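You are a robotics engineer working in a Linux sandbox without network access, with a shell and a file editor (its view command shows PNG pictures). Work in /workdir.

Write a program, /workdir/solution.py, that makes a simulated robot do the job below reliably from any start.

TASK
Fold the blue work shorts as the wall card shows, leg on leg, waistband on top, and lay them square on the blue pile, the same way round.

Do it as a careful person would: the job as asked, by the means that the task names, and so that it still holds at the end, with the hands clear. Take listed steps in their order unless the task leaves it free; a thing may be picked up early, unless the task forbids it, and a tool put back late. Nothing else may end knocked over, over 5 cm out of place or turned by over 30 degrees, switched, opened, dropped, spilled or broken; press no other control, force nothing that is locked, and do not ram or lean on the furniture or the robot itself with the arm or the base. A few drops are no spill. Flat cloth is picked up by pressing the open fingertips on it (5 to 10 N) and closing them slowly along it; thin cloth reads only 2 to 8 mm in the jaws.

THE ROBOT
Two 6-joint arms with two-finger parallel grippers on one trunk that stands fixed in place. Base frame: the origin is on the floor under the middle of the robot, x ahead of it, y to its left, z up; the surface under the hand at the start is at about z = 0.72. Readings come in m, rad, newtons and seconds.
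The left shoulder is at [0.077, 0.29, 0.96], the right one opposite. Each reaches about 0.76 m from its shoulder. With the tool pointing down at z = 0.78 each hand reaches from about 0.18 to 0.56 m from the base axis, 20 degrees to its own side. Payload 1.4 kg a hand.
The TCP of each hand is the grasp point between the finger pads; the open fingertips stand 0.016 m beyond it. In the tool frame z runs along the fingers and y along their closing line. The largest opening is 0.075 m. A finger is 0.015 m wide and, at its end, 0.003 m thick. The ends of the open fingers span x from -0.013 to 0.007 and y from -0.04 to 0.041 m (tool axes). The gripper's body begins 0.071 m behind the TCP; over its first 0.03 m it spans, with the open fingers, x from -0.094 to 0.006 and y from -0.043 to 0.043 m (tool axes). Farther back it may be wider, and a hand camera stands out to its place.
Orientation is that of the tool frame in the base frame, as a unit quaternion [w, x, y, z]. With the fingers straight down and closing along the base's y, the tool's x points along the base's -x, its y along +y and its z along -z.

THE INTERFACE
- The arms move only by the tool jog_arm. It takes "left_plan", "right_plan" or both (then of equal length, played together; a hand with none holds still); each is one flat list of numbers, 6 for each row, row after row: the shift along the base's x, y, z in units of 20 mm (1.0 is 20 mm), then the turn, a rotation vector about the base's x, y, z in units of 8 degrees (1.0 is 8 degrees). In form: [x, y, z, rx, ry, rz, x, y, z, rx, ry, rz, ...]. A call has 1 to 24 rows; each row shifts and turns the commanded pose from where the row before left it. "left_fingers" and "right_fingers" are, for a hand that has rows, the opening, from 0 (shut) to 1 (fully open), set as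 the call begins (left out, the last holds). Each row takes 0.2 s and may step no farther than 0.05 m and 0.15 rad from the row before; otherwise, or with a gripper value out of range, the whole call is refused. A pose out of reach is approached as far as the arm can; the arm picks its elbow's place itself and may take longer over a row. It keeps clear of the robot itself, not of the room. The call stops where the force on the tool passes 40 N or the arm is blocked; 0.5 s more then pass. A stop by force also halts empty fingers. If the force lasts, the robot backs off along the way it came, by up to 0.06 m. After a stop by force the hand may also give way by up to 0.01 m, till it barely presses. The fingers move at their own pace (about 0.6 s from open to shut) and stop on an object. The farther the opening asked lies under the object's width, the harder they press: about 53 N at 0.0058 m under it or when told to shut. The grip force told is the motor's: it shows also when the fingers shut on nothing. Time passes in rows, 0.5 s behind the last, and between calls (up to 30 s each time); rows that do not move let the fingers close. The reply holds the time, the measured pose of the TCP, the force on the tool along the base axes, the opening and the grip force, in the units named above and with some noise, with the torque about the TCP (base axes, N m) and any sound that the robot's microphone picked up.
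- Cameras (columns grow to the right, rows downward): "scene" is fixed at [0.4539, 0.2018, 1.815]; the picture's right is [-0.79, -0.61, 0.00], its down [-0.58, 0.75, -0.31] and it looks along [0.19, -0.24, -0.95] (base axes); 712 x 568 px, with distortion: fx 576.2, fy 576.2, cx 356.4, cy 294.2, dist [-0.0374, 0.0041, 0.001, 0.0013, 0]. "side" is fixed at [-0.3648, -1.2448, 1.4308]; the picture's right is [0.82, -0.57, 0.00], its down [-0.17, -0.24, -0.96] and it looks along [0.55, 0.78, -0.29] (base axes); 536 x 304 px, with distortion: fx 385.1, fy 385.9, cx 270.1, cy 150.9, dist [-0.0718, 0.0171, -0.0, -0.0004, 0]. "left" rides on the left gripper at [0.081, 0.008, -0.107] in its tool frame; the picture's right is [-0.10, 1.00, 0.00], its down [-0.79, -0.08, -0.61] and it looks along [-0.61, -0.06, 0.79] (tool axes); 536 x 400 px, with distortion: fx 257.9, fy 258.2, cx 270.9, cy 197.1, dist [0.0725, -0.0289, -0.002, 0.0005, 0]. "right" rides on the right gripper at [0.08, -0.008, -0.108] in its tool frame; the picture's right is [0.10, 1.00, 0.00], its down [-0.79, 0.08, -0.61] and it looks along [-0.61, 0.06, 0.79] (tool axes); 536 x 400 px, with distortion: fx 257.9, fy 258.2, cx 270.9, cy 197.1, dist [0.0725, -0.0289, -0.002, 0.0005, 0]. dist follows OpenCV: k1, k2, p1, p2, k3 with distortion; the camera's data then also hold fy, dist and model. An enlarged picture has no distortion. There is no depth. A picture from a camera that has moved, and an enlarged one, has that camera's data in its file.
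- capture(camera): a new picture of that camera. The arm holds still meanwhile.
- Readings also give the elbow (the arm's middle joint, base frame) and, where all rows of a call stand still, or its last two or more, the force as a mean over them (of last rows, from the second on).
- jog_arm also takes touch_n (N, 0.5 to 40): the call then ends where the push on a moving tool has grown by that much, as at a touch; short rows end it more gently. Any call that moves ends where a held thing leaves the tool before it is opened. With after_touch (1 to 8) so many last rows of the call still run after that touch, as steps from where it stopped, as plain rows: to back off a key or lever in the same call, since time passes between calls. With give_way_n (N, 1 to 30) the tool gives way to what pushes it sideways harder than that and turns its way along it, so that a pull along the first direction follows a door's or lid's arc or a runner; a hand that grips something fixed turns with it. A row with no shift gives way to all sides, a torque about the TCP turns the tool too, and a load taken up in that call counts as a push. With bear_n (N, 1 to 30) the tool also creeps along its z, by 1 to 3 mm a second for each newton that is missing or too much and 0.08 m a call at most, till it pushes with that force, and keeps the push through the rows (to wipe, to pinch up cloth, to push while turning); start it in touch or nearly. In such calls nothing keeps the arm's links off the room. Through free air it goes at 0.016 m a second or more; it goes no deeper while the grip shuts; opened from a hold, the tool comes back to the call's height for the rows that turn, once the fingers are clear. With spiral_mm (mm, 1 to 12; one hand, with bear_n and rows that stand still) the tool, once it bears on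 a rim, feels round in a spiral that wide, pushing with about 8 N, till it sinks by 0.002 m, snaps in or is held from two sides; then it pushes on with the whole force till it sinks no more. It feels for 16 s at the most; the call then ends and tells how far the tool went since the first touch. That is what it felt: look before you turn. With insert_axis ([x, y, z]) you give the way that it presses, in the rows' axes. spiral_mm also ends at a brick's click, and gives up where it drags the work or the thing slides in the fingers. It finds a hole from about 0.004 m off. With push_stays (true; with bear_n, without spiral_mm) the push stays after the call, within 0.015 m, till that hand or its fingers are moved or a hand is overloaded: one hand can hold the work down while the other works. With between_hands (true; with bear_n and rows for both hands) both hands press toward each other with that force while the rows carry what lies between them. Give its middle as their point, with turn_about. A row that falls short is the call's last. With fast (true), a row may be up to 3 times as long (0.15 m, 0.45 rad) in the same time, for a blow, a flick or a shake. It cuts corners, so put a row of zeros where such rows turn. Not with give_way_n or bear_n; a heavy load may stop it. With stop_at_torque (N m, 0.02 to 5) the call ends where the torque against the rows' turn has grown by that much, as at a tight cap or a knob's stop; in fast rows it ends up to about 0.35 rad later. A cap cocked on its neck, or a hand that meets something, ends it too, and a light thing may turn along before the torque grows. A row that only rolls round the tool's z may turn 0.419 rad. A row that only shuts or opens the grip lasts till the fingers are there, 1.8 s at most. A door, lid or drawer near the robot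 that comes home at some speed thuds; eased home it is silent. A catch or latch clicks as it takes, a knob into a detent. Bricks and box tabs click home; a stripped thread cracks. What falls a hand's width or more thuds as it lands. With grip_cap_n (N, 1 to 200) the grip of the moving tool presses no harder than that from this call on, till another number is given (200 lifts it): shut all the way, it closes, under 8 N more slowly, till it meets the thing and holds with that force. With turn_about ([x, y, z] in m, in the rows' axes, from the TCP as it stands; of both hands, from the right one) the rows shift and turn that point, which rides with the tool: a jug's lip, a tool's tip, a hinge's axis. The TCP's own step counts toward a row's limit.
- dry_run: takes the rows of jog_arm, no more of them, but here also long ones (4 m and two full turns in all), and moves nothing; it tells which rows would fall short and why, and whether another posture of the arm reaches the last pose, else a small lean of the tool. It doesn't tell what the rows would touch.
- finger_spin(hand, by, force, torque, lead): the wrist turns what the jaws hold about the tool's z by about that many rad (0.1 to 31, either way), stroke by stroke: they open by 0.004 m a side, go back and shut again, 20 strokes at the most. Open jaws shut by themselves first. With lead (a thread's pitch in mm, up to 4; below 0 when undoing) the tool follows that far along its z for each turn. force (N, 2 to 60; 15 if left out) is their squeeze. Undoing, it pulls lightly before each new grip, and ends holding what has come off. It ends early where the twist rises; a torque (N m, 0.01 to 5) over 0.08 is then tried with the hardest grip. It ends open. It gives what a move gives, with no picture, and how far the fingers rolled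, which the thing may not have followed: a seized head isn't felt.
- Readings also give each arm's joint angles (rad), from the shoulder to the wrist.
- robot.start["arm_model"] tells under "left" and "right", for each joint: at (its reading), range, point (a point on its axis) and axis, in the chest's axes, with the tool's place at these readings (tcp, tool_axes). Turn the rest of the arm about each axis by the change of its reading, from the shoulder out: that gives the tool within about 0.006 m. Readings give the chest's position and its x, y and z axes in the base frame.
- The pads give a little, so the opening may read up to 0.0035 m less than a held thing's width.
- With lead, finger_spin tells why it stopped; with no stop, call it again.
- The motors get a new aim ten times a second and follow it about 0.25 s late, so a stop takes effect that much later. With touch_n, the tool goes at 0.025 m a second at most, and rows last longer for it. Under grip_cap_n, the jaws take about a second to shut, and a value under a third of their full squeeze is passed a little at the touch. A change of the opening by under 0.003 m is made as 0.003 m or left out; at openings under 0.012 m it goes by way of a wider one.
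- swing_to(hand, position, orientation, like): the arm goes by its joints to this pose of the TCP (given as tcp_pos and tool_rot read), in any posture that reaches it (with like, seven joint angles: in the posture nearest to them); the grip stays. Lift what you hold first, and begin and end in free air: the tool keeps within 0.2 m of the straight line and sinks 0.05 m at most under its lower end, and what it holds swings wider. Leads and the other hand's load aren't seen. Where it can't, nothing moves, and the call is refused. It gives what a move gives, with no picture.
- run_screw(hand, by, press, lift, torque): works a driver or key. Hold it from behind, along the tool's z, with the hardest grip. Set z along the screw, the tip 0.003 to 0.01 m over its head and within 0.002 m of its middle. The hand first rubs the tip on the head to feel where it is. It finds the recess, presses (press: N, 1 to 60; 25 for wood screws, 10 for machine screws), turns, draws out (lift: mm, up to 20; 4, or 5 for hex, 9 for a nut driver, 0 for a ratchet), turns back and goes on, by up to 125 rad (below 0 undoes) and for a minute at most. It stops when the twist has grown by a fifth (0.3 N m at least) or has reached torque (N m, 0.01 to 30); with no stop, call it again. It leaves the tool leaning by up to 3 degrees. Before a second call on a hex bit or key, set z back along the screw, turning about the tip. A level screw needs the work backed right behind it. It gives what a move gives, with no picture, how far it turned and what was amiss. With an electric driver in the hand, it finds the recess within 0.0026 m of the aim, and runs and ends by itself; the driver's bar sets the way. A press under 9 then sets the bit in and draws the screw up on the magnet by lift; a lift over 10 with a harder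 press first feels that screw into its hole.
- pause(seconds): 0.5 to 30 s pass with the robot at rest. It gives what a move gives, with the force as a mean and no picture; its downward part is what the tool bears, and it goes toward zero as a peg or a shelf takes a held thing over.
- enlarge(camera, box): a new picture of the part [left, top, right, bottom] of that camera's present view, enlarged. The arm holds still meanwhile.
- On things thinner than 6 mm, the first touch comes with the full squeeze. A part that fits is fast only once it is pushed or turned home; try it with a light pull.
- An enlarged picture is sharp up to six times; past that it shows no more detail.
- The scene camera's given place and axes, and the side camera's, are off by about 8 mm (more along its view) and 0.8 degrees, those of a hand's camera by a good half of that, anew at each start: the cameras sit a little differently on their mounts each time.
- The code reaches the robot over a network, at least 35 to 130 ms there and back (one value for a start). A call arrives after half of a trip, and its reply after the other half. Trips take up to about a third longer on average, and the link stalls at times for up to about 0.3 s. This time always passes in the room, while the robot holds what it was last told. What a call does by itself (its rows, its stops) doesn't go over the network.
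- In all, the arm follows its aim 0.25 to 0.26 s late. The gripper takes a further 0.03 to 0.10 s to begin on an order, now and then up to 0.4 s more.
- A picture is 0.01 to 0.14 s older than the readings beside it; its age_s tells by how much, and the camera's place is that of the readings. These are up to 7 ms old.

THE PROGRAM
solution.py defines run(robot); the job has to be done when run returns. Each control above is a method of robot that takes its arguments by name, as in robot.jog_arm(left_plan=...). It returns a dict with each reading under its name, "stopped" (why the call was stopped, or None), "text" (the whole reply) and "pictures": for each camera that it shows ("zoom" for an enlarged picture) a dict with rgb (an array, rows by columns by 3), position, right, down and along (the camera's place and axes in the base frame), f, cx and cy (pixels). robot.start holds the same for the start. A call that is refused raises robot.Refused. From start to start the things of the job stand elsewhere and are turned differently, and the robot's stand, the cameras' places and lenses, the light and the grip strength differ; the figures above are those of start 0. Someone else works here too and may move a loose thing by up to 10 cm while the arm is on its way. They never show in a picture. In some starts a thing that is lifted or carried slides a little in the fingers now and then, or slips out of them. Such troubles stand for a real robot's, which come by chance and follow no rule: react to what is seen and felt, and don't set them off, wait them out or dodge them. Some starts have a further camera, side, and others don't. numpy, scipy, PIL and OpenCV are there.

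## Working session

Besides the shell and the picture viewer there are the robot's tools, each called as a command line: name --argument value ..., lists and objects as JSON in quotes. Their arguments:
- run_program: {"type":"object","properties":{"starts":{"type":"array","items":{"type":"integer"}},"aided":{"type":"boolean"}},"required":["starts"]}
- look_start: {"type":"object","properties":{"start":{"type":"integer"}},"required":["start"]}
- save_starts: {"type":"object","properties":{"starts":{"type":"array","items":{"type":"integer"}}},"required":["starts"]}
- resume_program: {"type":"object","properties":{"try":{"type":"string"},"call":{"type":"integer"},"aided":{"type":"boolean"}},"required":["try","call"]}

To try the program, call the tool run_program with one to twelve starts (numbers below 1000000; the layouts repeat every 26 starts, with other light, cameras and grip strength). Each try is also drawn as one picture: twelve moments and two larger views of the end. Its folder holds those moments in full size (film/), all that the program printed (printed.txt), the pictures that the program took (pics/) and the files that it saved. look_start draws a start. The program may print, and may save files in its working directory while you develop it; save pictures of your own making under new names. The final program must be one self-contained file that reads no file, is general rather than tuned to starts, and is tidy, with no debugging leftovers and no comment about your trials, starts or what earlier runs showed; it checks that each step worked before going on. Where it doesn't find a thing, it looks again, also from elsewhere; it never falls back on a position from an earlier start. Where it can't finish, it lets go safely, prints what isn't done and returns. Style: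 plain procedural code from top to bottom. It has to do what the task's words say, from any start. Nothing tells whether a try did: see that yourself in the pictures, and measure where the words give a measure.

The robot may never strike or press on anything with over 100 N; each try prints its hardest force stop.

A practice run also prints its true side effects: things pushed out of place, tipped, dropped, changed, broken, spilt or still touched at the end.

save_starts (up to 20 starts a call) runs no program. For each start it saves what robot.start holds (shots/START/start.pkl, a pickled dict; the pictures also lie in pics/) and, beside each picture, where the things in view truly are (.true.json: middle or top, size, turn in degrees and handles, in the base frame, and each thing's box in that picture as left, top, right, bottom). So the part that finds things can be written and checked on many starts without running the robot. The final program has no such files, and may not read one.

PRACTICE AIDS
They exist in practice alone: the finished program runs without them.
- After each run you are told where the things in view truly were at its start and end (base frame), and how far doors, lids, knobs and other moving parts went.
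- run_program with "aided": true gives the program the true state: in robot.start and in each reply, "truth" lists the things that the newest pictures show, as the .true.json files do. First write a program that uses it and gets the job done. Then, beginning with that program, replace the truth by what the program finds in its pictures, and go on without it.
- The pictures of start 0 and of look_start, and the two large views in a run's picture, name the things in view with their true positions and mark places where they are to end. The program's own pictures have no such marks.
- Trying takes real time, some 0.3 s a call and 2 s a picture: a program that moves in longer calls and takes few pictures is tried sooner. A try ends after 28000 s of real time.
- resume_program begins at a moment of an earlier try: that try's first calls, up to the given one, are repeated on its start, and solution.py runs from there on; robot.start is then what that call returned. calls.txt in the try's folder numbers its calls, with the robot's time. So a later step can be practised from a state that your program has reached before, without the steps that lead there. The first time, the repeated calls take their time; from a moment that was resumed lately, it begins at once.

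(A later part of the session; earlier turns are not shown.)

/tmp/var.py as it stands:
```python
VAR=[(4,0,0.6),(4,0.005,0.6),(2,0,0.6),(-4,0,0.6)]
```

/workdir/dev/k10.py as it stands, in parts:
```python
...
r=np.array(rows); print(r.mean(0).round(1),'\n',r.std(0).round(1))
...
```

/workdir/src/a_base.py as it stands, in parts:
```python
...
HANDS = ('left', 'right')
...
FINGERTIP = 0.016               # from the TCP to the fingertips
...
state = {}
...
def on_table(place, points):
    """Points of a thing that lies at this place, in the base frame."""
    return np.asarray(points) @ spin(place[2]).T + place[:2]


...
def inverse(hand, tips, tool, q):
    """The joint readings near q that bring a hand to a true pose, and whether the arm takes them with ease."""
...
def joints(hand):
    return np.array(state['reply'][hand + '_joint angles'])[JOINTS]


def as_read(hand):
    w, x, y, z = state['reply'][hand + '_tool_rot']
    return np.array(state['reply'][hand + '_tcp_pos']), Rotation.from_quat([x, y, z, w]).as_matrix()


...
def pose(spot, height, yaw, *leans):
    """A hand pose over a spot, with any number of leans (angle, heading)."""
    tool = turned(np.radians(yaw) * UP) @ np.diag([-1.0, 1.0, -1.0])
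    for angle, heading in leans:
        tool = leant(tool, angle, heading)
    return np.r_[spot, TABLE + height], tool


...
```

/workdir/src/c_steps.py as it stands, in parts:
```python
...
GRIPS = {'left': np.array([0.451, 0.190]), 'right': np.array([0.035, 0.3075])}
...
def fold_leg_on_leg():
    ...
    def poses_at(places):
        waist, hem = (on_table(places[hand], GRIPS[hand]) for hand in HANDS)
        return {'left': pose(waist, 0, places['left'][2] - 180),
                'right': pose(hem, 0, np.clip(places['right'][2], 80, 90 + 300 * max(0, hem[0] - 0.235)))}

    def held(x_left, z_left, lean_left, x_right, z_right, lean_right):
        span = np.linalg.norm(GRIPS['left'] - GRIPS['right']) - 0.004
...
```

```bash
cd /workdir && cat dev/mk.py dev/p1.py dev/p2.py dev/var.sh dev/k11.py dev/fin.py dev/judge.py dev/dbg.py; ls runs | tail -40
```

```text
import sys,glob,pickle,base64,os
# mk.py final | dev [entry.py] [RUN:CALL ...]
core=''.join(open(f).read() for f in sorted(glob.glob('/workdir/src/*.py')))
a=sys.argv[1:]
if a[0]=='final': out=core
else:
    core=core.replace('    return place if agrees >',"    state['fit'] = agrees, differs, doubt, len(near)\n    return place if agrees >")
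    out=core+open('/workdir/dev/dbg.py').read(); res=[]
    kf='/workdir/dev/keys.pkl'; K=pickle.load(open(kf,'rb')) if os.path.exists(kf) else {}
    for d in os.listdir('/workdir/shots'):
        if int(d) not in K: st=pickle.load(open(f'/workdir/shots/{d}/start.pkl','rb')); K[int(d)]=st['left_joint angles']+st['right_joint angles']+st['left_wrist_force']+st['right_wrist_force']+list(st['pictures']['scene']['position'])
    pickle.dump(K,open(kf,'wb')); K={k:[round(float(x),3) for x in v] for k,v in K.items()}
    out+=f'''
KEYS={K}
def start_number():
    st=state['robot'].start; v=np.r_[st['left_joint angles'],st['right_joint angles'],st['left_wrist_force'],st['right_wrist_force'],st['pictures']['scene']['position']]
    return min(KEYS,key=lambda k:(np.abs(v-KEYS[k])*np.r_[[1]*14,[0.002]*6,[1]*3]).sum())
'''
    for x in a[1:]:
        if x.endswith('.py'): out+='\n'+open(x).read()
        else:
            run,n=x.split(':'); L=pickle.load(open(f'/workdir/runs/{run}/log.pkl','rb')); res.append((int(n),)+L['states'][int(n)])
    if res: out+='\nRESUME='+repr(base64.b64encode(pickle.dumps(res)))+'\n'
open('/workdir/solution.py','w').write(out); compile(out,'s','exec')

def entry():
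    look(); places={'left':np.array([0.46,-0.188,93.677]),'right':np.array([0.548,-0.052,115.944])}
    hem=on_table(places['right'],GRIPS['right']); yaw=96.6
    for tilt,inward,opening in VAR:
        poses={'right':pose(on_table(places['right'],GRIPS['right']-(0,inward)),0,yaw,(tilt,yaw+90))}
        hover(poses,opening); press(poses,7); move([aimed(poses)]*2,fingers=0,grip_cap_n=50,bear_n=7); w=width('right')
        say('VARIANT',tilt,inward,opening,'width',w); print('VARIANT',tilt,inward,opening,'width',w)
        move([aimed(poses)]*2,fingers=opening); lift(poses)
        if w>0.001: break

def entry():
    globals()['bring_leg']=lambda:{'left':np.array([0.46,-0.188,93.677]),'right':np.array([0.548,-0.052,115.944])}
    look(); fold_leg_on_leg(); turn_strip(); fold_in_half(); lay_on_pile(); pat_flat(); print('done')
#!/bin/bash
# var.sh "dict" entry.py resumes...
cd /workdir; echo "VAR=$1" > /tmp/var.py; shift; python dev/mk.py dev /tmp/var.py "$@"
"final placing in the true pile frame"
exec(open('/workdir/dev/off.py').read())
import re
rows=[]
for R in sys.argv[1:]:
  for d in sorted(glob.glob(f'/workdir/runs/{R}_*'),key=lambda s:int(s.split('start')[1])):
    L=pickle.load(open(d+'/log.pkl','rb')); T=open(d+'/log.txt').read().split('\n'); TP=L.get('pile')
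    tr={p['n']:t for p in L['pics'] for t in p['truth'] or [] if 'own_corners' in t}
    t=tr[max(tr)]
    if t['lies_open']>0.4: print(d,'not folded'); continue
    o=in_own(TP,np.array(t['own_corners']+[t['neck']]+t['corners'])[:,:2])*1e3; B,B1,A1,A,N=o[:5]; K=o[5:]
    nl=K[np.argmin(K[:,0]-K[:,1])]; nr=K[np.argmin(K[:,0]+K[:,1])]
    hs=[direction(N-(A+A1)/2)-90,direction(N-nl),direction(nl-nr)-90]; h=np.mean(hs[:2])
    lo,hi=o.min(0),o.max(0); q=o@spin(h); size=q.max(0)-q.min(0); mid=spin(h)@((q.max(0)+q.min(0))/2)
    tow=[l for l in T if l.startswith('TOW')]; own=np.array(re.findall(r'\[(.*?)\]',tow[-1])[1].split(),float)*1e3 if tow else np.zeros(2)
    print(f"{d.split('/')[-1]:12s} headings {np.round(hs,1)} edges {(np.r_[lo,hi]-[-139,-158.5,139,158.5]).round()} size {(size-(278,317)).round()} mid {mid.round()} centre {(in_own(TP,t['centre'][:2])*1e3).round()} nl {nl.round()} nr {nr.round()} own {own.round()} top {t['top_z']}")
    rows.append([*hs,*(size-(278,317)),*mid])
r=np.array(rows); print(r.mean(0).round(1),r.std(0).round(1))
exec(open('/workdir/dev/top.py').read())
import re
ims=[]
for d in sorted(glob.glob(f'/workdir/runs/{sys.argv[1]}_*'),key=lambda s:int(s.split('start')[1])):
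    r=d.split('/')[-1]; T=open(d+'/log.txt').read().split('\n')
    lay=[l for l in T if 'LAYERS' in l]; w=[l.split('w=')[1] for l in T if re.match(r'#\d+ pinch',l)]
    print(r.split('start')[1],*[l for l in T if 'VARIANT' in l],'w',[round(float(x)*1e3,1) for x in w if float(x)<0.02],'headings',[l.split('heading ')[1].split()[0] for l in lay])
    for l in lay[:1]+lay[-1:]: print('    ',l.split('LAYERS')[1])
    n=scenes(r)[-1]; views_of(r,[n]); c=state['pile'][:2]
    if '-s' not in sys.argv and lay: n+=1
    ims.append(draw(r,n,[(FOLDED_CUT,state['pile'])],centre=c if lay else (0.5,0),half=0.24 if lay else 0.48,res=0.0016 if lay else 0.0032,z=0.045 if lay else 0.01))
grid(ims,6)
import numpy as np
def judge(name,c,pts,N,pile):
    h=np.radians(pile[2]+90); R=np.array([[np.cos(h),-np.sin(h)],[np.sin(h),np.cos(h)]]); o=(np.array(pts+[N,c])-pile[:2])@R*1e3; B,B1,A1,A,N,C=o
    print(f"{name:4d} far {o[:5,0].max()-139:4.0f} left {N[1]-158.5:4.0f} right {min(B[1],B1[1])+158.5:4.0f} width {N[1]-min(B[1],B1[1])-317:4.0f} waist heading {np.degrees(np.arctan2(*(N-(A+A1)/2)[::-1]))-90:5.1f} centre {C.round()} B-B' {(B-B1).round()} A-A' {(A-A1).round()}")


# ======== development harness ========
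import pickle, copy, base64, traceback, sys
np.set_printoptions(precision=3, suppress=True, linewidth=200)
LOG={'pics':[], 'states':{}, 'n':0, 'truth':None}
OUT=open('log.txt','w')
def say(*a): print(*a,file=OUT); OUT.flush()
def snapshot(): return copy.deepcopy({k:v for k,v in state.items() if k not in('robot','reply','views')})
class Proxy:
    def __init__(s,r): s.r=r; s.start=r.start; s.Refused=r.Refused
    def __getattr__(s,name):
        f=getattr(s.r,name)
        def call(**kw):
            r=f(**kw); LOG['n']+=1
            if name!='capture': LOG['last']={k:v for k,v in r.items() if k not in('pictures','truth')}
            LOG['states'][LOG['n']]=(snapshot(),LOG.get('last'),LOG.get('frame'))
            if name=='capture':
                c=kw['camera']; p=dict(r['pictures'][c]); p['rgb']=cv2.imencode('.png',p['rgb'])[1]
                LOG['pics'].append(dict(n=LOG['n'],cam=c,pic=p,reply={k:v for k,v in state['reply'].items() if 'joint' in k},truth=r.get('truth')))
                for t in r.get('truth') or []:
                    if 'own_corners' in t: LOG['truth']=t
                    if 'folded' in t['name'] and abs(t['centre'][2]-0.744)<0.003: LOG['pile']=np.r_[t['centre'][:2],t['yaw']+90]
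            return r
        return call
_move=move
def move(way,*a,**kw):
    ok=_move(way,*a,**kw); r=state['reply']; who=sys._getframe(1+(sys._getframe(1).f_code.co_name=='carry')).f_code.co_name
    for h in way[0]:
        p,R=where(h); g,Gm=state['aim'][h] if ok else way[-1][h]
        say(f"#{LOG['n']} {who:12s} t={r['t']:.1f} {h[0]} p={p} e={((p-g)*1000).round()} r={np.degrees(Rotation.from_matrix(R@Gm.T).as_rotvec()).round()} z={R[:,2].round(2)} F={r[h+'_wrist_force']} w={r[h+'_width']}")
    extra=[l for l in r['text'].split('\n') if not l.startswith(('t:','left_','right_','chest','left joints','right joints','stops so far'))]
    if extra or not ok: say('   >>',ok,extra); print('#',LOG['n'],who,ok,extra)
    return ok
_locate=locate
def locate(views,shape,guess,*a,**kw):
    state['fit']=None; r=_locate(views,shape,guess,*a,**kw); f=state.pop('fit')
    say(f"#{LOG['n']} locate {sys._getframe(1+(sys._getframe(1).f_code.co_name=='find')).f_code.co_name} {[v['camera'][0] for v in views]} guess {guess} -> {r}", '' if f is None else 'agree %.2f differ %.2f doubt %s n %d'%f)
    return r
def tplace(c,own):
    c=np.array(c)[:,:2]; own=np.array(own); a=c-c.mean(0); b=own-own.mean(0)
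    th=np.degrees(np.arctan2((b[:,0]*a[:,1]-b[:,1]*a[:,0]).sum(),(a*b).sum())); return placed(own.mean(0),c.mean(0),th)
OWN=np.array([[0,.317],[0,-.317],[.479,-.196],[.479,.196]])
def tcorners():
    "true corners B,B',A',A in the program's frame"
    c=np.array(LOG['truth']['own_corners']); return np.c_[on_table(LOG['frame'],c[:,:2]),c[:,2]]
def tshow(tag=''):
    t=LOG['truth']
    if t and LOG.get('frame') is not None: say(f"#{LOG['n']} TRUTH {tag}",tcorners().round(3).tolist(),'top',t['top_z'],'centre',on_table(LOG['frame'],t['centre'][:2]),'open',t.get('lies_open'))
PK=np.array([(0.135,0.152),(0.131,-0.040),(0.061,-0.137)])
def tpacket():
    t=LOG['truth']; TP=LOG.get('pile'); P=state['pile']
    if not t or TP is None: return
    c=in_own(TP,np.array(t['own_corners'])[:,:2]); neck=in_own(TP,t['neck'][:2]); allp=np.vstack([c,neck,in_own(TP,np.array(t['corners'])[:,:2])]); pl=tplace(np.array([neck,c[2],c[1]]),PK)
    say(f"#{LOG['n']} LAYERS hitch {(in_own(P,where('left')[0][:2])*1e3).round()} B-B' {((c[0]-c[1])@spin(pl[2])*1e3).round()} A-A' {((c[3]-c[2])@spin(pl[2])*1e3).round()} B' {((in_own(pl,c[1]))*1e3).round()} edges {((np.r_[allp.min(0),allp.max(0)]-[-.139,-.1585,.139,.1585])*1e3).round()} heading {pl[2]:.1f} top {t['top_z']}")
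_out=sticks_out
def sticks_out(*a):
    r=_out(*a); say(f"#{LOG['n']} STICKS {r*1e3:.1f}"); return r
_adjust=adjust
def adjust(*a):
    r=_adjust(*a); say('FITS',np.round(r[1],2),np.mean(r[1]).round(2)); return r
_tow=tow_path
def tow_path(*a):
    r=_tow(*a); say('TOW',*a,'umax',r[:,0].max().round(3),'end heading',round(trail(r,a[1])[-1],1)); return r
_look=look
def look(*a,**kw):
    LOG['truth']=None; v=_look(*a,**kw); tshow(sys._getframe(1).f_code.co_name)
    if sys._getframe(1).f_code.co_name in('lay_on_pile','entry','pat_flat'): tpacket()
    return v
_survey=survey
def survey():
    _survey(); ts=[t for p in LOG['pics'] for t in p['truth'] or [] if 'own_corners' in t]
    say('survey',state['home'],state['pile'])
    for c in state['errors']: say('   ',c,np.degrees(state['errors'][c][:9]).round(1),(state['errors'][c][9:]*1e3).round(1))
    if ts:
        S=tplace(ts[-1]['own_corners'],OWN); d=state['home'][2]-S[2]; LOG['frame']=placed(S[:2],state['home'][:2],d)
        P=LOG['pile']; msg=f"shorts err {(state['home']-S)*[1e3,1e3,1]} pile err in frame {(state['pile']-np.r_[on_table(LOG['frame'],P[:2]),P[2]+d])*[1e3,1e3,1]}"
        say(msg)
_run=run
def run(robot):
    robot=Proxy(robot)
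    try:
        if 'RESUME' in globals():
            near=[x for x in pickle.loads(base64.b64decode(RESUME))]
            first=robot.start if 'left_tcp_pos' in robot.start else robot.r.pause(seconds=0.5)
            n,st,last,fr=min(near,key=lambda x:np.abs(np.array(x[2]['left_joint angles']+x[2]['right_joint angles'])-(first['left_joint angles']+first['right_joint angles'])).sum())
            state.update(st,robot=robot,reply=first); LOG.update(n=n+(first is not robot.start),frame=fr,last=last); entry()
        else: _run(robot)
    except Exception: traceback.print_exc(file=sys.stdout); say(traceback.format_exc())
    finally: pickle.dump(LOG,open('log.pkl','wb'))
051_start3
051_start5
051_start6
051_start7
051_start8
052_start30
052_start33
052_start34
052_start37
052_start39
052_start40
052_start42
052_start43
052_start53
052_start54
052_start55
052_start61
053_start106
053_start113
053_start115
053_start116
053_start156
053_start161
053_start20
053_start21
053_start22
053_start23
053_start24
053_start25
054_start23
054_start49
055_start23
056_start23
057_start0
057_start11
057_start18
057_start3
057_start5
057_start9
058_start23
```

```bash
cd /workdir && cat runs/058_start23/printed.txt; grep -E "pinch|press|VARIANT" runs/058_start23/log.txt | head -30; bash dev/var.sh "[(-4,0,0.6)]" dev/p1.py 054_start23:86
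```

```text
VARIANT 4 0 0.6 width 0.0
VARIANT 4 0.005 0.6 width 0.0
VARIANT 2 0 0.6 width 0.0
VARIANT -4 0 0.6 width 0.0018
#91 press        t=123.0 r p=[ 0.254 -0.157  0.722] e=[-2. -2. -1.] r=[ 0.  0. -0.] z=[-0.08 -0.01 -1.  ] F=[-1.7, -2.8, 4.1] w=0.0452
#92 press        t=125.0 r p=[ 0.254 -0.158  0.721] e=[-2. -3. -2.] r=[-0.  0. -0.] z=[-0.07 -0.01 -1.  ] F=[-2.2, -0.6, 11.2] w=0.045
VARIANT 4 0 0.6 width 0.0
#97 press        t=137.1 r p=[ 0.259 -0.155  0.725] e=[-2. -3.  2.] r=[ 0.  0. -0.] z=[-0.07 -0.01 -1.  ] F=[-0.1, 1.0, 0.6] w=0.0452
#98 press        t=139.1 r p=[ 0.259 -0.156  0.721] e=[-1. -3. -2.] r=[ 0.  0. -0.] z=[-0.07 -0.01 -1.  ] F=[-1.8, -0.9, 8.6] w=0.045
VARIANT 4 0.005 0.6 width 0.0
#103 press        t=150.9 r p=[ 0.255 -0.156  0.724] e=[-1. -0.  1.] r=[ 0.  0. -0.] z=[-0.04 -0.   -1.  ] F=[0.3, 0.3, 1.9] w=0.0455
#104 press        t=152.9 r p=[ 0.255 -0.156  0.721] e=[-1. -1. -2.] r=[-0.  0. -0.] z=[-0.04 -0.01 -1.  ] F=[-3.3, -1.9, 10.8] w=0.0452
VARIANT 2 0 0.6 width 0.0
#109 press        t=161.1 r p=[ 0.256 -0.158  0.723] e=[ 0. -3. -0.] r=[ 0. -0. -0.] z=[ 0.07  0.01 -1.  ] F=[0.3, 2.6, 2.3] w=0.0452
#110 press        t=163.2 r p=[ 0.256 -0.158  0.722] e=[ 0. -3. -1.] r=[-0.  0. -0.] z=[ 0.07  0.01 -1.  ] F=[-1.9, -0.6, 9.8] w=0.0452
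VARIANT -4 0 0.6 width 0.0018
```

resume_program --try "054_start23" --call 86 --aided true

```text
start 23: the program ran to its end; ended at 130 s after 9 calls; force stops 0; side effects: none; picture: runs/059_start23/film.png
truly, at the start (base frame, m): blue work shorts middle [0.418, 0.023, 0.723], its own corners (two of the hem, then the upper outer ends) [[0.174, 0.335, 0.726], [0.187, -0.299, 0.726], [0.664, -0.171, 0.726], [0.655, 0.222, 0.731]], the middle of its top edge [0.66, 0.028, 0.722], 100% lying open; folded blue work shorts middle [0.365, 0.561, 0.744], turned -99.0 degrees; folded blue work shorts middle [0.349, 0.571, 0.728], turned -102.0 degrees
truly, at the end (base frame, m): blue work shorts middle [0.444, 0.046, 0.724], its own corners (two of the hem, then the upper outer ends) [[0.264, -0.201, 0.731], [0.724, -0.206, 0.723], [0.628, 0.274, 0.725], [0.234, 0.28, 0.73]], the middle of its top edge [0.429, 0.284, 0.722], 90% lying open; folded blue work shorts middle [0.365, 0.561, 0.744], turned -99.0 degrees; folded blue work shorts middle [0.349, 0.571, 0.728], turned -102.0 degrees
VARIANT -4 0 0.6 width 0.0021
```

```bash
cd /workdir && for d in runs/052_* runs/050_* runs/055_* runs/056_*; do echo -n "$d: "; grep -E "^#[0-9]+ pinch" $d/log.txt | awk '{printf "%s:%s ", $4, $NF}'; echo; done; bash dev/var.sh "[(-8,0,0.6)]" dev/p1.py 054_start23:86
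```

```text
runs/052_start30: l:w=0.0029 r:w=0.003 l:w=0.009 r:w=0.0082 
runs/052_start33: l:w=0.0029 r:w=0.0019 l:w=0.0082 r:w=0.0108 
runs/052_start34: l:w=0.0028 r:w=0.0022 l:w=0.0065 r:w=0.0087 
runs/052_start37: l:w=0.0029 r:w=0.0022 l:w=0.007 r:w=0.0079 
runs/052_start39: l:w=0.0038 r:w=0.0023 l:w=0.0077 r:w=0.0092 
runs/052_start40: l:w=0.0027 r:w=0.0022 l:w=0.0076 r:w=0.0056 
runs/052_start42: l:w=0.0029 r:w=0.0022 l:w=0.0075 r:w=0.0088 
runs/052_start43: l:w=0.0028 r:w=0.0022 l:w=0.0092 r:w=0.0078 
runs/052_start53: l:w=0.0027 r:w=0.0022 l:w=0.0078 r:w=0.0089 
runs/052_start54: l:w=0.004 r:w=0.0021 l:w=0.008 r:w=0.0063 
runs/052_start55: l:w=0.0029 r:w=0.002 l:w=0.0084 r:w=0.0061 
runs/052_start61: l:w=0.0029 r:w=0.0024 l:w=0.0082 r:w=0.0074 
runs/050_start26: l:w=0.0038 r:w=0.0022 l:w=0.0083 r:w=0.0065 
runs/050_start27: l:w=0.0039 r:w=0.0023 l:w=0.0085 r:w=0.0076 
runs/050_start28: l:w=0.0029 r:w=0.0021 l:w=0.0082 r:w=0.0099 
runs/050_start29: l:w=0.0028 r:w=0.0021 l:w=0.0078 r:w=0.0055 
runs/050_start31: l:w=0.0029 r:w=0.0021 l:w=0.0086 r:w=0.0088 
runs/050_start32: l:w=0.0028 r:w=0.0022 l:w=0.009 r:w=0.0074 
runs/050_start35: l:w=0.0029 r:w=0.0 l:w=0.0445 r:w=0.0452 l:w=0.0029 r:w=0.0022 l:w=0.006 r:w=0.0071 
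runs/050_start36: l:w=0.0029 r:w=0.0021 l:w=0.0073 r:w=0.0058 
runs/050_start38: l:w=0.0028 r:w=0.0022 l:w=0.0089 r:w=0.0086 
runs/050_start41: l:w=0.0031 r:w=0.002 l:w=0.0083 r:w=0.0105 
runs/050_start44: l:w=0.0026 r:w=0.0017 l:w=0.0089 r:w=0.0073 
runs/050_start45: l:w=0.003 r:w=0.0017 l:w=0.0074 r:w=0.0082 
runs/055_start23: 
runs/056_start23: l:w=0.0029 r:w=0.0 r:w=0.0447 r:w=0.0013 r:w=0.0447 r:w=0.0018 l:w=0.007 r:w=0.006 
```

resume_program --try "054_start23" --call 86 --aided true

```text
start 23: the program ran to its end; ended at 131 s after 9 calls; force stops 0; side effects: none; picture: runs/060_start23/film.png
truly, at the start (base frame, m): blue work shorts middle [0.418, 0.023, 0.723], its own corners (two of the hem, then the upper outer ends) [[0.174, 0.335, 0.726], [0.187, -0.299, 0.726], [0.664, -0.171, 0.726], [0.655, 0.222, 0.731]], the middle of its top edge [0.66, 0.028, 0.722], 100% lying open; folded blue work shorts middle [0.365, 0.561, 0.744], turned -99.0 degrees; folded blue work shorts middle [0.349, 0.571, 0.728], turned -102.0 degrees
truly, at the end (base frame, m): blue work shorts middle [0.443, 0.045, 0.724], its own corners (two of the hem, then the upper outer ends) [[0.256, -0.194, 0.726], [0.724, -0.206, 0.723], [0.628, 0.275, 0.725], [0.233, 0.278, 0.73]], the middle of its top edge [0.429, 0.283, 0.722], 91% lying open; folded blue work shorts middle [0.365, 0.561, 0.744], turned -99.0 degrees; folded blue work shorts middle [0.349, 0.571, 0.728], turned -102.0 degrees
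VARIANT -8 0 0.6 width 0.0021
```

```bash
cd /workdir && for d in runs/052_* runs/050_* runs/056_* runs/057_*; do echo -n "$d: "; grep -E "^#[0-9]+ press .* r p=" $d/log.txt | grep -v "w=0.00" | grep "w=0.04" | head -2 | tail -1 | cut -c1-140; done; grep -n "dry_run" -r dev | head
```

```text
runs/052_start30: #82 press        t=109.5 r p=[ 0.29  -0.119  0.721] e=[-1.  0. -2.] r=[-0. -0.  0.] z=[ 0. -0. -1.] F=[-0.9, -1.3, 8.3] w=0.0445
runs/052_start33: #82 press        t=106.5 r p=[ 0.268 -0.171  0.722] e=[ 0. -1. -1.] r=[-0. -0.  0.] z=[ 0.01 -0.   -1.  ] F=[-2.7, -1.1, 9.9] w=0.0446
runs/052_start34: #82 press        t=111.2 r p=[ 0.267 -0.19   0.722] e=[ 1. -0. -1.] r=[-0. -0.  0.] z=[ 0.   -0.01 -1.  ] F=[-2.2, 0.1, 10.1] w=0.0446
runs/052_start37: #82 press        t=108.1 r p=[ 0.258 -0.143  0.721] e=[ 0. -0. -2.] r=[-0.  0.  1.] z=[-0. -0. -1.] F=[-2.4, -0.7, 9.9] w=0.0449
runs/052_start39: #82 press        t=108.9 r p=[ 0.256 -0.228  0.721] e=[-1.  1. -2.] r=[-0. -0.  1.] z=[ 0.   -0.01 -1.  ] F=[-2.3, -0.5, 10.4] w=0.0448
runs/052_start40: #82 press        t=116.2 r p=[ 0.258 -0.204  0.723] e=[-1.  0. -0.] r=[-0. -0.  0.] z=[ 0.01 -0.01 -1.  ] F=[-3.0, 0.5, 9.6] w=0.0446
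runs/052_start42: #82 press        t=109.2 r p=[ 0.256 -0.187  0.721] e=[ 2. -1. -2.] r=[-0. -0.  0.] z=[ 0. -0. -1.] F=[-3.2, 0.3, 9.6] w=0.0449
runs/052_start43: #82 press        t=113.8 r p=[ 0.268 -0.186  0.722] e=[-0. -1. -1.] r=[-0. -0.  0.] z=[ 0. -0. -1.] F=[-2.5, -0.3, 8.4] w=0.0448
runs/052_start53: #82 press        t=109.5 r p=[ 0.268 -0.196  0.721] e=[ 1. -1. -2.] r=[-0.  0.  0.] z=[-0. -0. -1.] F=[-2.3, -0.3, 9.3] w=0.0446
runs/052_start54: #82 press        t=112.7 r p=[ 0.266 -0.251  0.721] e=[-1. -2. -2.] r=[-1. -0.  0.] z=[ 0.   -0.01 -1.  ] F=[-1.7, -0.6, 9.8] w=0.0446
runs/052_start55: #82 press        t=103.1 r p=[ 0.268 -0.185  0.721] e=[ 2. -0. -2.] r=[-0. -0.  0.] z=[ 0.   -0.01 -1.  ] F=[-3.0, -1.3, 9.7] w=0.0447
runs/052_start61: #82 press        t=114.7 r p=[ 0.28  -0.138  0.721] e=[-1. -3. -2.] r=[0. 0. 0.] z=[-0.  0. -1.] F=[-2.1, 0.8, 8.7] w=0.0446
runs/050_start26: #82 press        t=101.3 r p=[ 0.266 -0.202  0.721] e=[-0. -2. -2.] r=[-0. -0.  0.] z=[ 0.01 -0.01 -1.  ] F=[-2.2, -0.6, 9.7] w=0.0448
runs/050_start27: #82 press        t=101.4 r p=[ 0.267 -0.196  0.721] e=[ 3.  1. -2.] r=[-0.  0. -0.] z=[-0. -0. -1.] F=[-4.2, 0.9, 10.3] w=0.0447
runs/050_start28: #82 press        t=101.3 r p=[ 0.26  -0.252  0.722] e=[-0. -4. -1.] r=[-0.  0.  0.] z=[-0.   -0.01 -1.  ] F=[-2.4, 0.1, 9.1] w=0.0447
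runs/050_start29: #82 press        t=101.5 r p=[ 0.262 -0.192  0.721] e=[ 1.  0. -2.] r=[-0. -0.  0.] z=[ 0. -0. -1.] F=[-4.3, -1.7, 9.2] w=0.0449
runs/050_start31: #86 press        t=115.7 r p=[ 0.337 -0.189  0.722] e=[ 1. -0. -1.] r=[ 0. -0. -0.] z=[ 0.  0. -1.] F=[-2.8, -0.5, 8.5] w=0.045
runs/050_start32: #82 press        t=107.3 r p=[ 0.266 -0.182  0.722] e=[-1.  1. -1.] r=[-0. -0. -0.] z=[ 0.   -0.01 -1.  ] F=[-1.9, -1.0, 9.4] w=0.0453
runs/050_start35: #82 press        t=107.4 r p=[ 0.265 -0.183  0.721] e=[-1. -1. -2.] r=[-0. -0. -0.] z=[ 0. -0. -1.] F=[-2.5, -0.6, 9.0] w=0.0449
runs/050_start36: #82 press        t=107.7 r p=[ 0.265 -0.177  0.722] e=[ 1. -2. -1.] r=[-0. -0.  0.] z=[ 0. -0. -1.] F=[-1.5, 0.3, 9.6] w=0.0449
runs/050_start38: #82 press        t=106.2 r p=[ 0.271 -0.204  0.721] e=[ 1.  1. -2.] r=[-0. -0.  0.] z=[ 0. -0. -1.] F=[-1.8, -0.1, 10.7] w=0.0446
runs/050_start41: #82 press        t=106.5 r p=[ 0.297 -0.297  0.72 ] e=[ 1.  1. -3.] r=[-1.  0.  0.] z=[-0.   -0.01 -1.  ] F=[-2.8, -1.1, 9.8] w=0.0449
runs/050_start44: #82 press        t=102.9 r p=[ 0.272 -0.22   0.721] e=[-0. -1. -2.] r=[-0. -0.  0.] z=[ 0.   -0.01 -1.  ] F=[-3.8, 0.8, 11.0] w=0.0449
runs/050_start45: #82 press        t=106.4 r p=[ 0.262 -0.115  0.723] e=[ 0. -1. -0.] r=[-0. -0. -0.] z=[ 0. -0. -1.] F=[-1.6, -0.6, 9.0] w=0.0445
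runs/056_start23: #95 press        t=125.8 r p=[ 0.258 -0.156  0.72 ] e=[ 3. -3. -3.] r=[-0.  0.  0.] z=[-0.   -0.01 -1.  ] F=[-1.1, -0.6, 10.0] w=0.0452
runs/057_start0: #82 press        t=103.2 r p=[ 0.265 -0.274  0.72 ] e=[ 0. -2. -3.] r=[-0.  0.  1.] z=[-0. -0. -1.] F=[-0.5, 0.4, 8.6] w=0.0451
runs/057_start11: #82 press        t=108.1 r p=[ 0.262 -0.145  0.72 ] e=[ 0.  0. -3.] r=[-1. -0.  0.] z=[ 0.   -0.01 -1.  ] F=[-1.9, -1.2, 8.9] w=0.0445
runs/057_start18: #82 press        t=104.0 r p=[ 0.259 -0.302  0.719] e=[-0. -2. -4.] r=[-0.  0. -0.] z=[-0.01 -0.01 -1.  ] F=[-1.7, 0.1, 12.5] w=0.0451
runs/057_start3: #82 press        t=106.7 r p=[ 0.272 -0.185  0.721] e=[ 1. -3. -2.] r=[-0. -0.  0.] z=[ 0. -0. -1.] F=[-1.7, -0.5, 10.5] w=0.0445
runs/057_start5: #86 press        t=110.3 r p=[ 0.343 -0.193  0.722] e=[ 0.  0. -1.] r=[ 0. -0.  0.] z=[ 0.01  0.   -1.  ] F=[-2.2, -0.8, 8.9] w=0.0448
runs/057_start9: #82 press        t=109.2 r p=[ 0.282 -0.238  0.72 ] e=[-0. -1. -3.] r=[-0.  0. -0.] z=[-0.01 -0.   -1.  ] F=[-1.9, 0.6, 9.9] w=0.045
dev/e5.py:5:    return G['robot'].dry_run(**{h+'_plan':[float(x) for x in rows]})['text']
```

```bash
cd /workdir && cat > dev/p3.py <<'EOF'

def entry():
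    rb=state['robot'].r
    tcp,tool=as_read('right')
    for x in (0.232,0.24,0.25):
      for y in (-0.10,-0.14,-0.2):
        res=[]
        for tilt in (0,-4,-8):
          for h in (0,0.14):
            yaw=90+300*max(0,x-0.235)
            tips,R=pose((x,y),h,yaw,(tilt,yaw+90))
            p=tips-FINGERTIP*R[:,2]
            rows=[*((p-tcp)/0.02),*(np.degrees(Rotation.from_matrix(R@tool.T).as_rotvec())/8)]
            t=rb.dry_run(right_plan=[float(v) for v in rows])['text']
            res.append((tilt,h,inverse('right',tips,R,joints('right'))[1],t[:110] if 'short' in t and 'no row' not in t.lower() else 'ok'))
        print(x,y,[r for r in res if r[3]!='ok' or not r[2]])
    print(t)
EOF
python dev/mk.py dev dev/p3.py 054_start23:86
```

```text
(no output)
```

resume_program --try "054_start23" --call 86 --aided true

```text
start 23: the program ran to its end; ended at 126 s after 54 calls; force stops 0; side effects: none; picture: runs/061_start23/film.png
truly, at the start (base frame, m): blue work shorts middle [0.418, 0.023, 0.723], its own corners (two of the hem, then the upper outer ends) [[0.174, 0.335, 0.726], [0.187, -0.299, 0.726], [0.664, -0.171, 0.726], [0.655, 0.222, 0.731]], the middle of its top edge [0.66, 0.028, 0.722], 100% lying open; folded blue work shorts middle [0.365, 0.561, 0.744], turned -99.0 degrees; folded blue work shorts middle [0.349, 0.571, 0.728], turned -102.0 degrees
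truly, at the end (base frame, m): blue work shorts middle [0.444, 0.046, 0.724], its own corners (two of the hem, then the upper outer ends) [[0.261, -0.206, 0.722], [0.723, -0.206, 0.723], [0.629, 0.274, 0.725], [0.234, 0.281, 0.731]], the middle of its top edge [0.43, 0.284, 0.722], 90% lying open; folded blue work shorts middle [0.365, 0.561, 0.744], turned -99.0 degrees; folded blue work shorts middle [0.349, 0.571, 0.728], turned -102.0 degrees
0.232 -0.1 []
0.232 -0.14 []
0.232 -0.2 []
0.24 -0.1 []
0.24 -0.14 []
0.24 -0.2 []
0.25 -0.1 []
0.25 -0.14 []
0.25 -0.2 []
every row is in reach
```

```bash
cd /workdir && python - <<'EOF'
s=open('src/c_steps.py').read()
old="""        waist, hem = (on_table(places[hand], GRIPS[hand]) for hand in HANDS)
        return {'left': pose(waist, 0, places['left'][2] - 180),
                'right': pose(hem, 0, np.clip(places['right'][2], 80, 90 + 300 * max(0, hem[0] - 0.235)))}
"""
new="""        waist, hem = (on_table(places[hand], GRIPS[hand]) for hand in HANDS)
        yaw = np.clip(places['right'][2], 80, 90 + 300 * max(0, hem[0] - 0.235))
        # The right hand leans, so that its outer finger bears on the table and gets under the thin edge.
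        return {'left': pose(waist, 0, places['left'][2] - 180), 'right': pose(hem, 0, yaw, (5, yaw - 90))}
"""
assert old in s
open('src/c_steps.py','w').write(s.replace(old,new))
EOF
python dev/mk.py dev
```

```text
(no output)
```

run_program --starts '[23,35,45,44,11,0,9,18,20,21,24,25]' --aided true

```text
start 23: the program ran to its end; ended at 239 s after 176 calls; force stops 0; side effects: none; picture: runs/062_start23/film.png
truly, at the start (base frame, m): blue work shorts middle [0.418, 0.023, 0.723], its own corners (two of the hem, then the upper outer ends) [[0.174, 0.335, 0.726], [0.187, -0.299, 0.726], [0.664, -0.171, 0.726], [0.655, 0.222, 0.731]], the middle of its top edge [0.66, 0.028, 0.722], 100% lying open; folded blue work shorts middle [0.365, 0.561, 0.744], turned -99.0 degrees; folded blue work shorts middle [0.349, 0.571, 0.728], turned -102.0 degrees
truly, at the end (base frame, m): blue work shorts middle [0.354, 0.582, 0.761], its own corners (two of the hem, then the upper outer ends) [[0.356, 0.39, 0.755], [0.422, 0.409, 0.754], [0.492, 0.492, 0.756], [0.49, 0.499, 0.771]], the middle of its top edge [0.528, 0.681, 0.761], 32% lying open; folded blue work shorts middle [0.365, 0.561, 0.744], turned -99.0 degrees; folded blue work shorts middle [0.349, 0.571, 0.728], turned -102.0 degrees
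truly, parts that move: door lever turns from 0 (shut) to 40 (open) degrees: -0 at the start, -0 to -0 on the way, -0 at the end
The shorts lie folded on the pile.

start 35: the program ran to its end; ended at 223 s after 170 calls; force stops 0; side effects: none; picture: runs/062_start35/film.png
truly, at the start (base frame, m): blue work shorts middle [0.496, 0.024, 0.723], its own corners (two of the hem, then the upper outer ends) [[0.252, 0.336, 0.726], [0.264, -0.298, 0.726], [0.741, -0.17, 0.727], [0.733, 0.223, 0.731]], the middle of its top edge [0.738, 0.029, 0.722], 100% lying open
truly, at the end (base frame, m): blue work shorts middle [0.379, 0.603, 0.761], its own corners (two of the hem, then the upper outer ends) [[0.44, 0.423, 0.755], [0.456, 0.429, 0.76], [0.537, 0.555, 0.755], [0.527, 0.548, 0.767]], the middle of its top edge [0.525, 0.74, 0.767], 31% lying open; folded blue work shorts middle [0.388, 0.593, 0.744], turned -88.0 degrees; folded blue work shorts middle [0.369, 0.59, 0.728], turned -91.0 degrees; door lever middle [-0.011, 0.816, 1.021], turned to -0.0 degrees (shut 0.0, open 40.0)
truly, parts that move: door lever turns from 0 (shut) to 40 (open) degrees: -0 at the start, -0 to -0 on the way, -0 at the end
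The shorts lie folded on the pile.

start 45: the program ran to its end; ended at 224 s after 170 calls; force stops 0; side effects: none; picture: runs/062_start45/film.png
truly, at the start (base frame, m): blue work shorts middle [0.434, 0.077, 0.723], its own corners (two of the hem, then the upper outer ends) [[0.202, 0.398, 0.726], [0.191, -0.236, 0.726], [0.672, -0.126, 0.727], [0.679, 0.267, 0.731]], the middle of its top edge [0.676, 0.073, 0.722], 100% lying open
truly, at the end (base frame, m): blue work shorts middle [0.393, 0.617, 0.761], its own corners (two of the hem, then the upper outer ends) [[0.477, 0.46, 0.753], [0.505, 0.472, 0.738], [0.553, 0.573, 0.756], [0.548, 0.59, 0.768]], the middle of its top edge [0.519, 0.767, 0.757], 31% lying open; folded blue work shorts middle [0.406, 0.598, 0.744], turned -85.0 degrees; folded blue work shorts middle [0.387, 0.597, 0.728], turned -87.0 degrees
truly, parts that move: door lever turns from 0 (shut) to 40 (open) degrees: -0 at the start, -0 to -0 on the way, -0 at the end
The shorts lie folded on the pile.

start 44: the program ran to its end; ended at 217 s after 170 calls; force stops 0; side effects: none; picture: runs/062_start44/film.png
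truly, at the start (base frame, m): blue work shorts middle [0.441, -0.081, 0.723], its own corners (two of the hem, then the upper outer ends) [[0.192, 0.227, 0.727], [0.214, -0.406, 0.727], [0.689, -0.271, 0.727], [0.675, 0.121, 0.731]], the middle of its top edge [0.683, -0.073, 0.722], 100% lying open
truly, at the end (base frame, m): blue work shorts middle [0.352, 0.499, 0.761], its own corners (two of the hem, then the upper outer ends) [[0.391, 0.319, 0.753], [0.404, 0.318, 0.762], [0.508, 0.425, 0.757], [0.49, 0.423, 0.769]], the middle of its top edge [0.517, 0.613, 0.767], 31% lying open; folded blue work shorts middle [0.366, 0.474, 0.744], turned -95.0 degrees; folded blue work shorts middle [0.346, 0.48, 0.728], turned -97.0 degrees
truly, parts that move: door lever turns from 0 (shut) to 40 (open) degrees: -0 at the start, -0 to -0 on the way, -0 at the end
The shorts lie folded on the pile.

start 11: the program ran to its end; ended at 227 s after 170 calls; force stops 0; side effects: none; picture: runs/062_start11/film.png
truly, at the start (base frame, m): blue work shorts middle [0.421, 0.045, 0.723], its own corners (two of the hem, then the upper outer ends) [[0.183, 0.362, 0.726], [0.183, -0.272, 0.726], [0.662, -0.154, 0.727], [0.662, 0.239, 0.731]], the middle of its top edge [0.663, 0.045, 0.722], 100% lying open; folded blue work shorts middle [0.394, 0.563, 0.744], turned -82.0 degrees; folded blue work shorts middle [0.376, 0.564, 0.728], turned -84.0 degrees
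truly, at the end (base frame, m): blue work shorts middle [0.377, 0.572, 0.761], its own corners (two of the hem, then the upper outer ends) [[0.473, 0.429, 0.753], [0.506, 0.448, 0.746], [0.538, 0.52, 0.757], [0.524, 0.538, 0.771]], the middle of its top edge [0.508, 0.713, 0.759], 31% lying open; folded blue work shorts middle [0.394, 0.563, 0.744], turned -82.0 degrees; folded blue work shorts middle [0.376, 0.564, 0.728], turned -84.0 degrees
truly, parts that move: door lever turns from 0 (shut) to 40 (open) degrees: -0 at the start, -0 to -0 on the way, -0 at the end
The shorts lie folded on the pile.

start 0: the program ran to its end; ended at 213 s after 170 calls; force stops 0; side effects: none; picture: runs/062_start0/film.png
truly, at the start (base frame, m): blue work shorts middle [0.415, -0.03, 0.723], its own corners (two of the hem, then the upper outer ends) [[0.185, 0.293, 0.727], [0.169, -0.341, 0.727], [0.651, -0.234, 0.727], [0.661, 0.158, 0.731]], the middle of its top edge [0.657, -0.036, 0.722], 100% lying open
truly, at the end (base frame, m): blue work shorts middle [0.389, 0.553, 0.761], its own corners (two of the hem, then the upper outer ends) [[0.454, 0.376, 0.758], [0.49, 0.392, 0.759], [0.547, 0.503, 0.757], [0.539, 0.513, 0.771]], the middle of its top edge [0.525, 0.698, 0.761], 31% lying open; folded blue work shorts middle [0.408, 0.53, 0.744], turned -83.0 degrees; folded blue work shorts middle [0.39, 0.53, 0.728], turned -86.0 degrees
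truly, parts that move: door lever turns from 0 (shut) to 40 (open) degrees: -0 at the start, -0 to -0 on the way, -0 at the end
The shorts lie folded on the pile.

start 9: the program ran to its end; ended at 225 s after 170 calls; force stops 0; side effects: none; picture: runs/062_start9/film.png
truly, at the start (base frame, m): blue work shorts middle [0.496, 0.024, 0.723], its own corners (two of the hem, then the upper outer ends) [[0.252, 0.336, 0.726], [0.264, -0.298, 0.726], [0.741, -0.17, 0.727], [0.733, 0.223, 0.731]], the middle of its top edge [0.738, 0.028, 0.722], 100% lying open
truly, at the end (base frame, m): blue work shorts middle [0.378, 0.597, 0.761], its own corners (two of the hem, then the upper outer ends) [[0.425, 0.419, 0.742], [0.446, 0.416, 0.751], [0.525, 0.531, 0.754], [0.525, 0.537, 0.767]], the middle of its top edge [0.531, 0.725, 0.761], 31% lying open; folded blue work shorts middle [0.388, 0.592, 0.744], turned -88.0 degrees; folded blue work shorts middle [0.369, 0.589, 0.728], turned -91.0 degrees; door lever middle [-0.011, 0.816, 1.021], turned to -0.0 degrees (shut 0.0, open 40.0)
truly, parts that move: door lever turns from 0 (shut) to 40 (open) degrees: -0 at the start, -0 to -0 on the way, -0 at the end
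The shorts lie folded on the pile.

start 18: the program ran to its end; ended at 218 s after 170 calls; force stops 0; side effects: none; picture: runs/062_start18/film.png
truly, at the start (base frame, m): blue work shorts middle [0.441, -0.081, 0.723], its own corners (two of the hem, then the upper outer ends) [[0.192, 0.227, 0.727], [0.214, -0.406, 0.727], [0.689, -0.271, 0.727], [0.675, 0.121, 0.731]], the middle of its top edge [0.683, -0.073, 0.722], 100% lying open
truly, at the end (base frame, m): blue work shorts middle [0.348, 0.497, 0.761], its own corners (two of the hem, then the upper outer ends) [[0.374, 0.306, 0.755], [0.398, 0.31, 0.756], [0.5, 0.429, 0.757], [0.486, 0.425, 0.772]], the middle of its top edge [0.515, 0.611, 0.772], 32% lying open; folded blue work shorts middle [0.366, 0.474, 0.744], turned -95.0 degrees; folded blue work shorts middle [0.346, 0.48, 0.728], turned -97.0 degrees
truly, parts that move: door lever turns from 0 (shut) to 40 (open) degrees: -0 at the start, -0 to -0 on the way, -0 at the end
The shorts lie folded on the pile.

start 20: the program ran to its end; ended at 224 s after 170 calls; force stops 0; side effects: none; picture: runs/062_start20/film.png
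truly, at the start (base frame, m): blue work shorts middle [0.478, 0.015, 0.723], its own corners (two of the hem, then the upper outer ends) [[0.25, 0.339, 0.726], [0.23, -0.294, 0.726], [0.713, -0.191, 0.727], [0.725, 0.202, 0.731]], the middle of its top edge [0.72, 0.007, 0.722], 100% lying open; folded blue work shorts middle [0.434, 0.56, 0.744], turned -93.0 degrees; folded blue work shorts middle [0.414, 0.563, 0.728], turned -96.0 degrees
truly, at the end (base frame, m): blue work shorts middle [0.423, 0.59, 0.761], its own corners (two of the hem, then the upper outer ends) [[0.481, 0.416, 0.754], [0.498, 0.411, 0.754], [0.573, 0.522, 0.755], [0.567, 0.531, 0.771]], the middle of its top edge [0.574, 0.717, 0.763], 31% lying open; folded blue work shorts middle [0.434, 0.56, 0.744], turned -93.0 degrees; folded blue work shorts middle [0.414, 0.563, 0.728], turned -96.0 degrees; door lever middle [-0.011, 0.816, 1.021], turned to -0.0 degrees (shut 0.0, open 40.0)
truly, parts that move: door lever turns from 0 (shut) to 40 (open) degrees: -0 at the start, -0 to -0 on the way, -0 at the end
The shorts lie folded on the pile.

start 21: the program ran to its end; ended at 222 s after 170 calls; force stops 0; side effects: none; picture: runs/062_start21/film.png
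truly, at the start (base frame, m): blue work shorts middle [0.511, -0.121, 0.723], its own corners (two of the hem, then the upper outer ends) [[0.272, 0.195, 0.726], [0.275, -0.439, 0.726], [0.753, -0.318, 0.727], [0.751, 0.075, 0.731]], the middle of its top edge [0.753, -0.12, 0.722], 100% lying open
truly, at the end (base frame, m): blue work shorts middle [0.38, 0.461, 0.761], its own corners (two of the hem, then the upper outer ends) [[0.442, 0.304, 0.753], [0.459, 0.289, 0.763], [0.542, 0.398, 0.759], [0.53, 0.417, 0.772]], the middle of its top edge [0.532, 0.593, 0.757], 32% lying open; folded blue work shorts middle [0.399, 0.435, 0.744], turned -89.0 degrees; folded blue work shorts middle [0.379, 0.432, 0.728], turned -91.0 degrees; door lever middle [-0.011, 0.666, 1.021], turned to -0.0 degrees (shut 0.0, open 40.0)
truly, parts that move: door lever turns from 0 (shut) to 40 (open) degrees: -0 at the start, -0 to -0 on the way, -0 at the end
The shorts lie folded on the pile.

start 24: the program ran to its end; ended at 227 s after 170 calls; force stops 1, the hardest at 40 N; side effects: none; picture: runs/062_start24/film.png
truly, at the start (base frame, m): blue work shorts middle [0.453, -0.144, 0.723], its own corners (two of the hem, then the upper outer ends) [[0.209, 0.168, 0.726], [0.222, -0.466, 0.726], [0.698, -0.337, 0.727], [0.69, 0.055, 0.731]], the middle of its top edge [0.695, -0.139, 0.722], 100% lying open; folded blue work shorts middle [0.376, 0.421, 0.744], turned -86.0 degrees; folded blue work shorts middle [0.357, 0.419, 0.728], turned -89.0 degrees
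truly, at the end (base frame, m): blue work shorts middle [0.358, 0.442, 0.761], its own corners (two of the hem, then the upper outer ends) [[0.419, 0.272, 0.754], [0.462, 0.282, 0.756], [0.518, 0.394, 0.75], [0.51, 0.395, 0.767]], the middle of its top edge [0.497, 0.584, 0.76], 32% lying open; folded blue work shorts middle [0.376, 0.421, 0.744], turned -86.0 degrees; folded blue work shorts middle [0.357, 0.419, 0.728], turned -89.0 degrees
truly, parts that move: door lever turns from 0 (shut) to 40 (open) degrees: -0 at the start, -0 to -0 on the way, -0 at the end
# 81 press False ['stopped in row 6 (right hand): the force on the tool passed its limit at 40 N (the readings are from after the stop); the commanded pose is now the measured one']
The shorts lie folded on the pile.

start 25: the program ran to its end; ended at 220 s after 170 calls; force stops 0; side effects: none; picture: runs/062_start25/film.png
truly, at the start (base frame, m): blue work shorts middle [0.459, -0.13, 0.723], its own corners (two of the hem, then the upper outer ends) [[0.232, 0.195, 0.727], [0.21, -0.438, 0.727], [0.693, -0.336, 0.727], [0.707, 0.056, 0.731]], the middle of its top edge [0.701, -0.138, 0.722], 100% lying open; folded blue work shorts middle [0.445, 0.401, 0.744], turned -84.0 degrees; folded blue work shorts middle [0.426, 0.401, 0.728], turned -87.0 degrees; 22 mm equal elbow middle [0.554, -0.646, 1.048], turned -106.0 degrees
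truly, at the end (base frame, m): blue work shorts middle [0.435, 0.421, 0.761], its own corners (two of the hem, then the upper outer ends) [[0.519, 0.249, 0.754], [0.534, 0.254, 0.764], [0.595, 0.395, 0.752], [0.585, 0.381, 0.764]], the middle of its top edge [0.559, 0.569, 0.772], 31% lying open; folded blue work shorts middle [0.445, 0.401, 0.744], turned -84.0 degrees; folded blue work shorts middle [0.426, 0.401, 0.728], turned -87.0 degrees
truly, parts that move: door lever turns from 0 (shut) to 40 (open) degrees: -0 at the start, -0 to -0 on the way, -0 at the end
The shorts lie folded on the pile.
```

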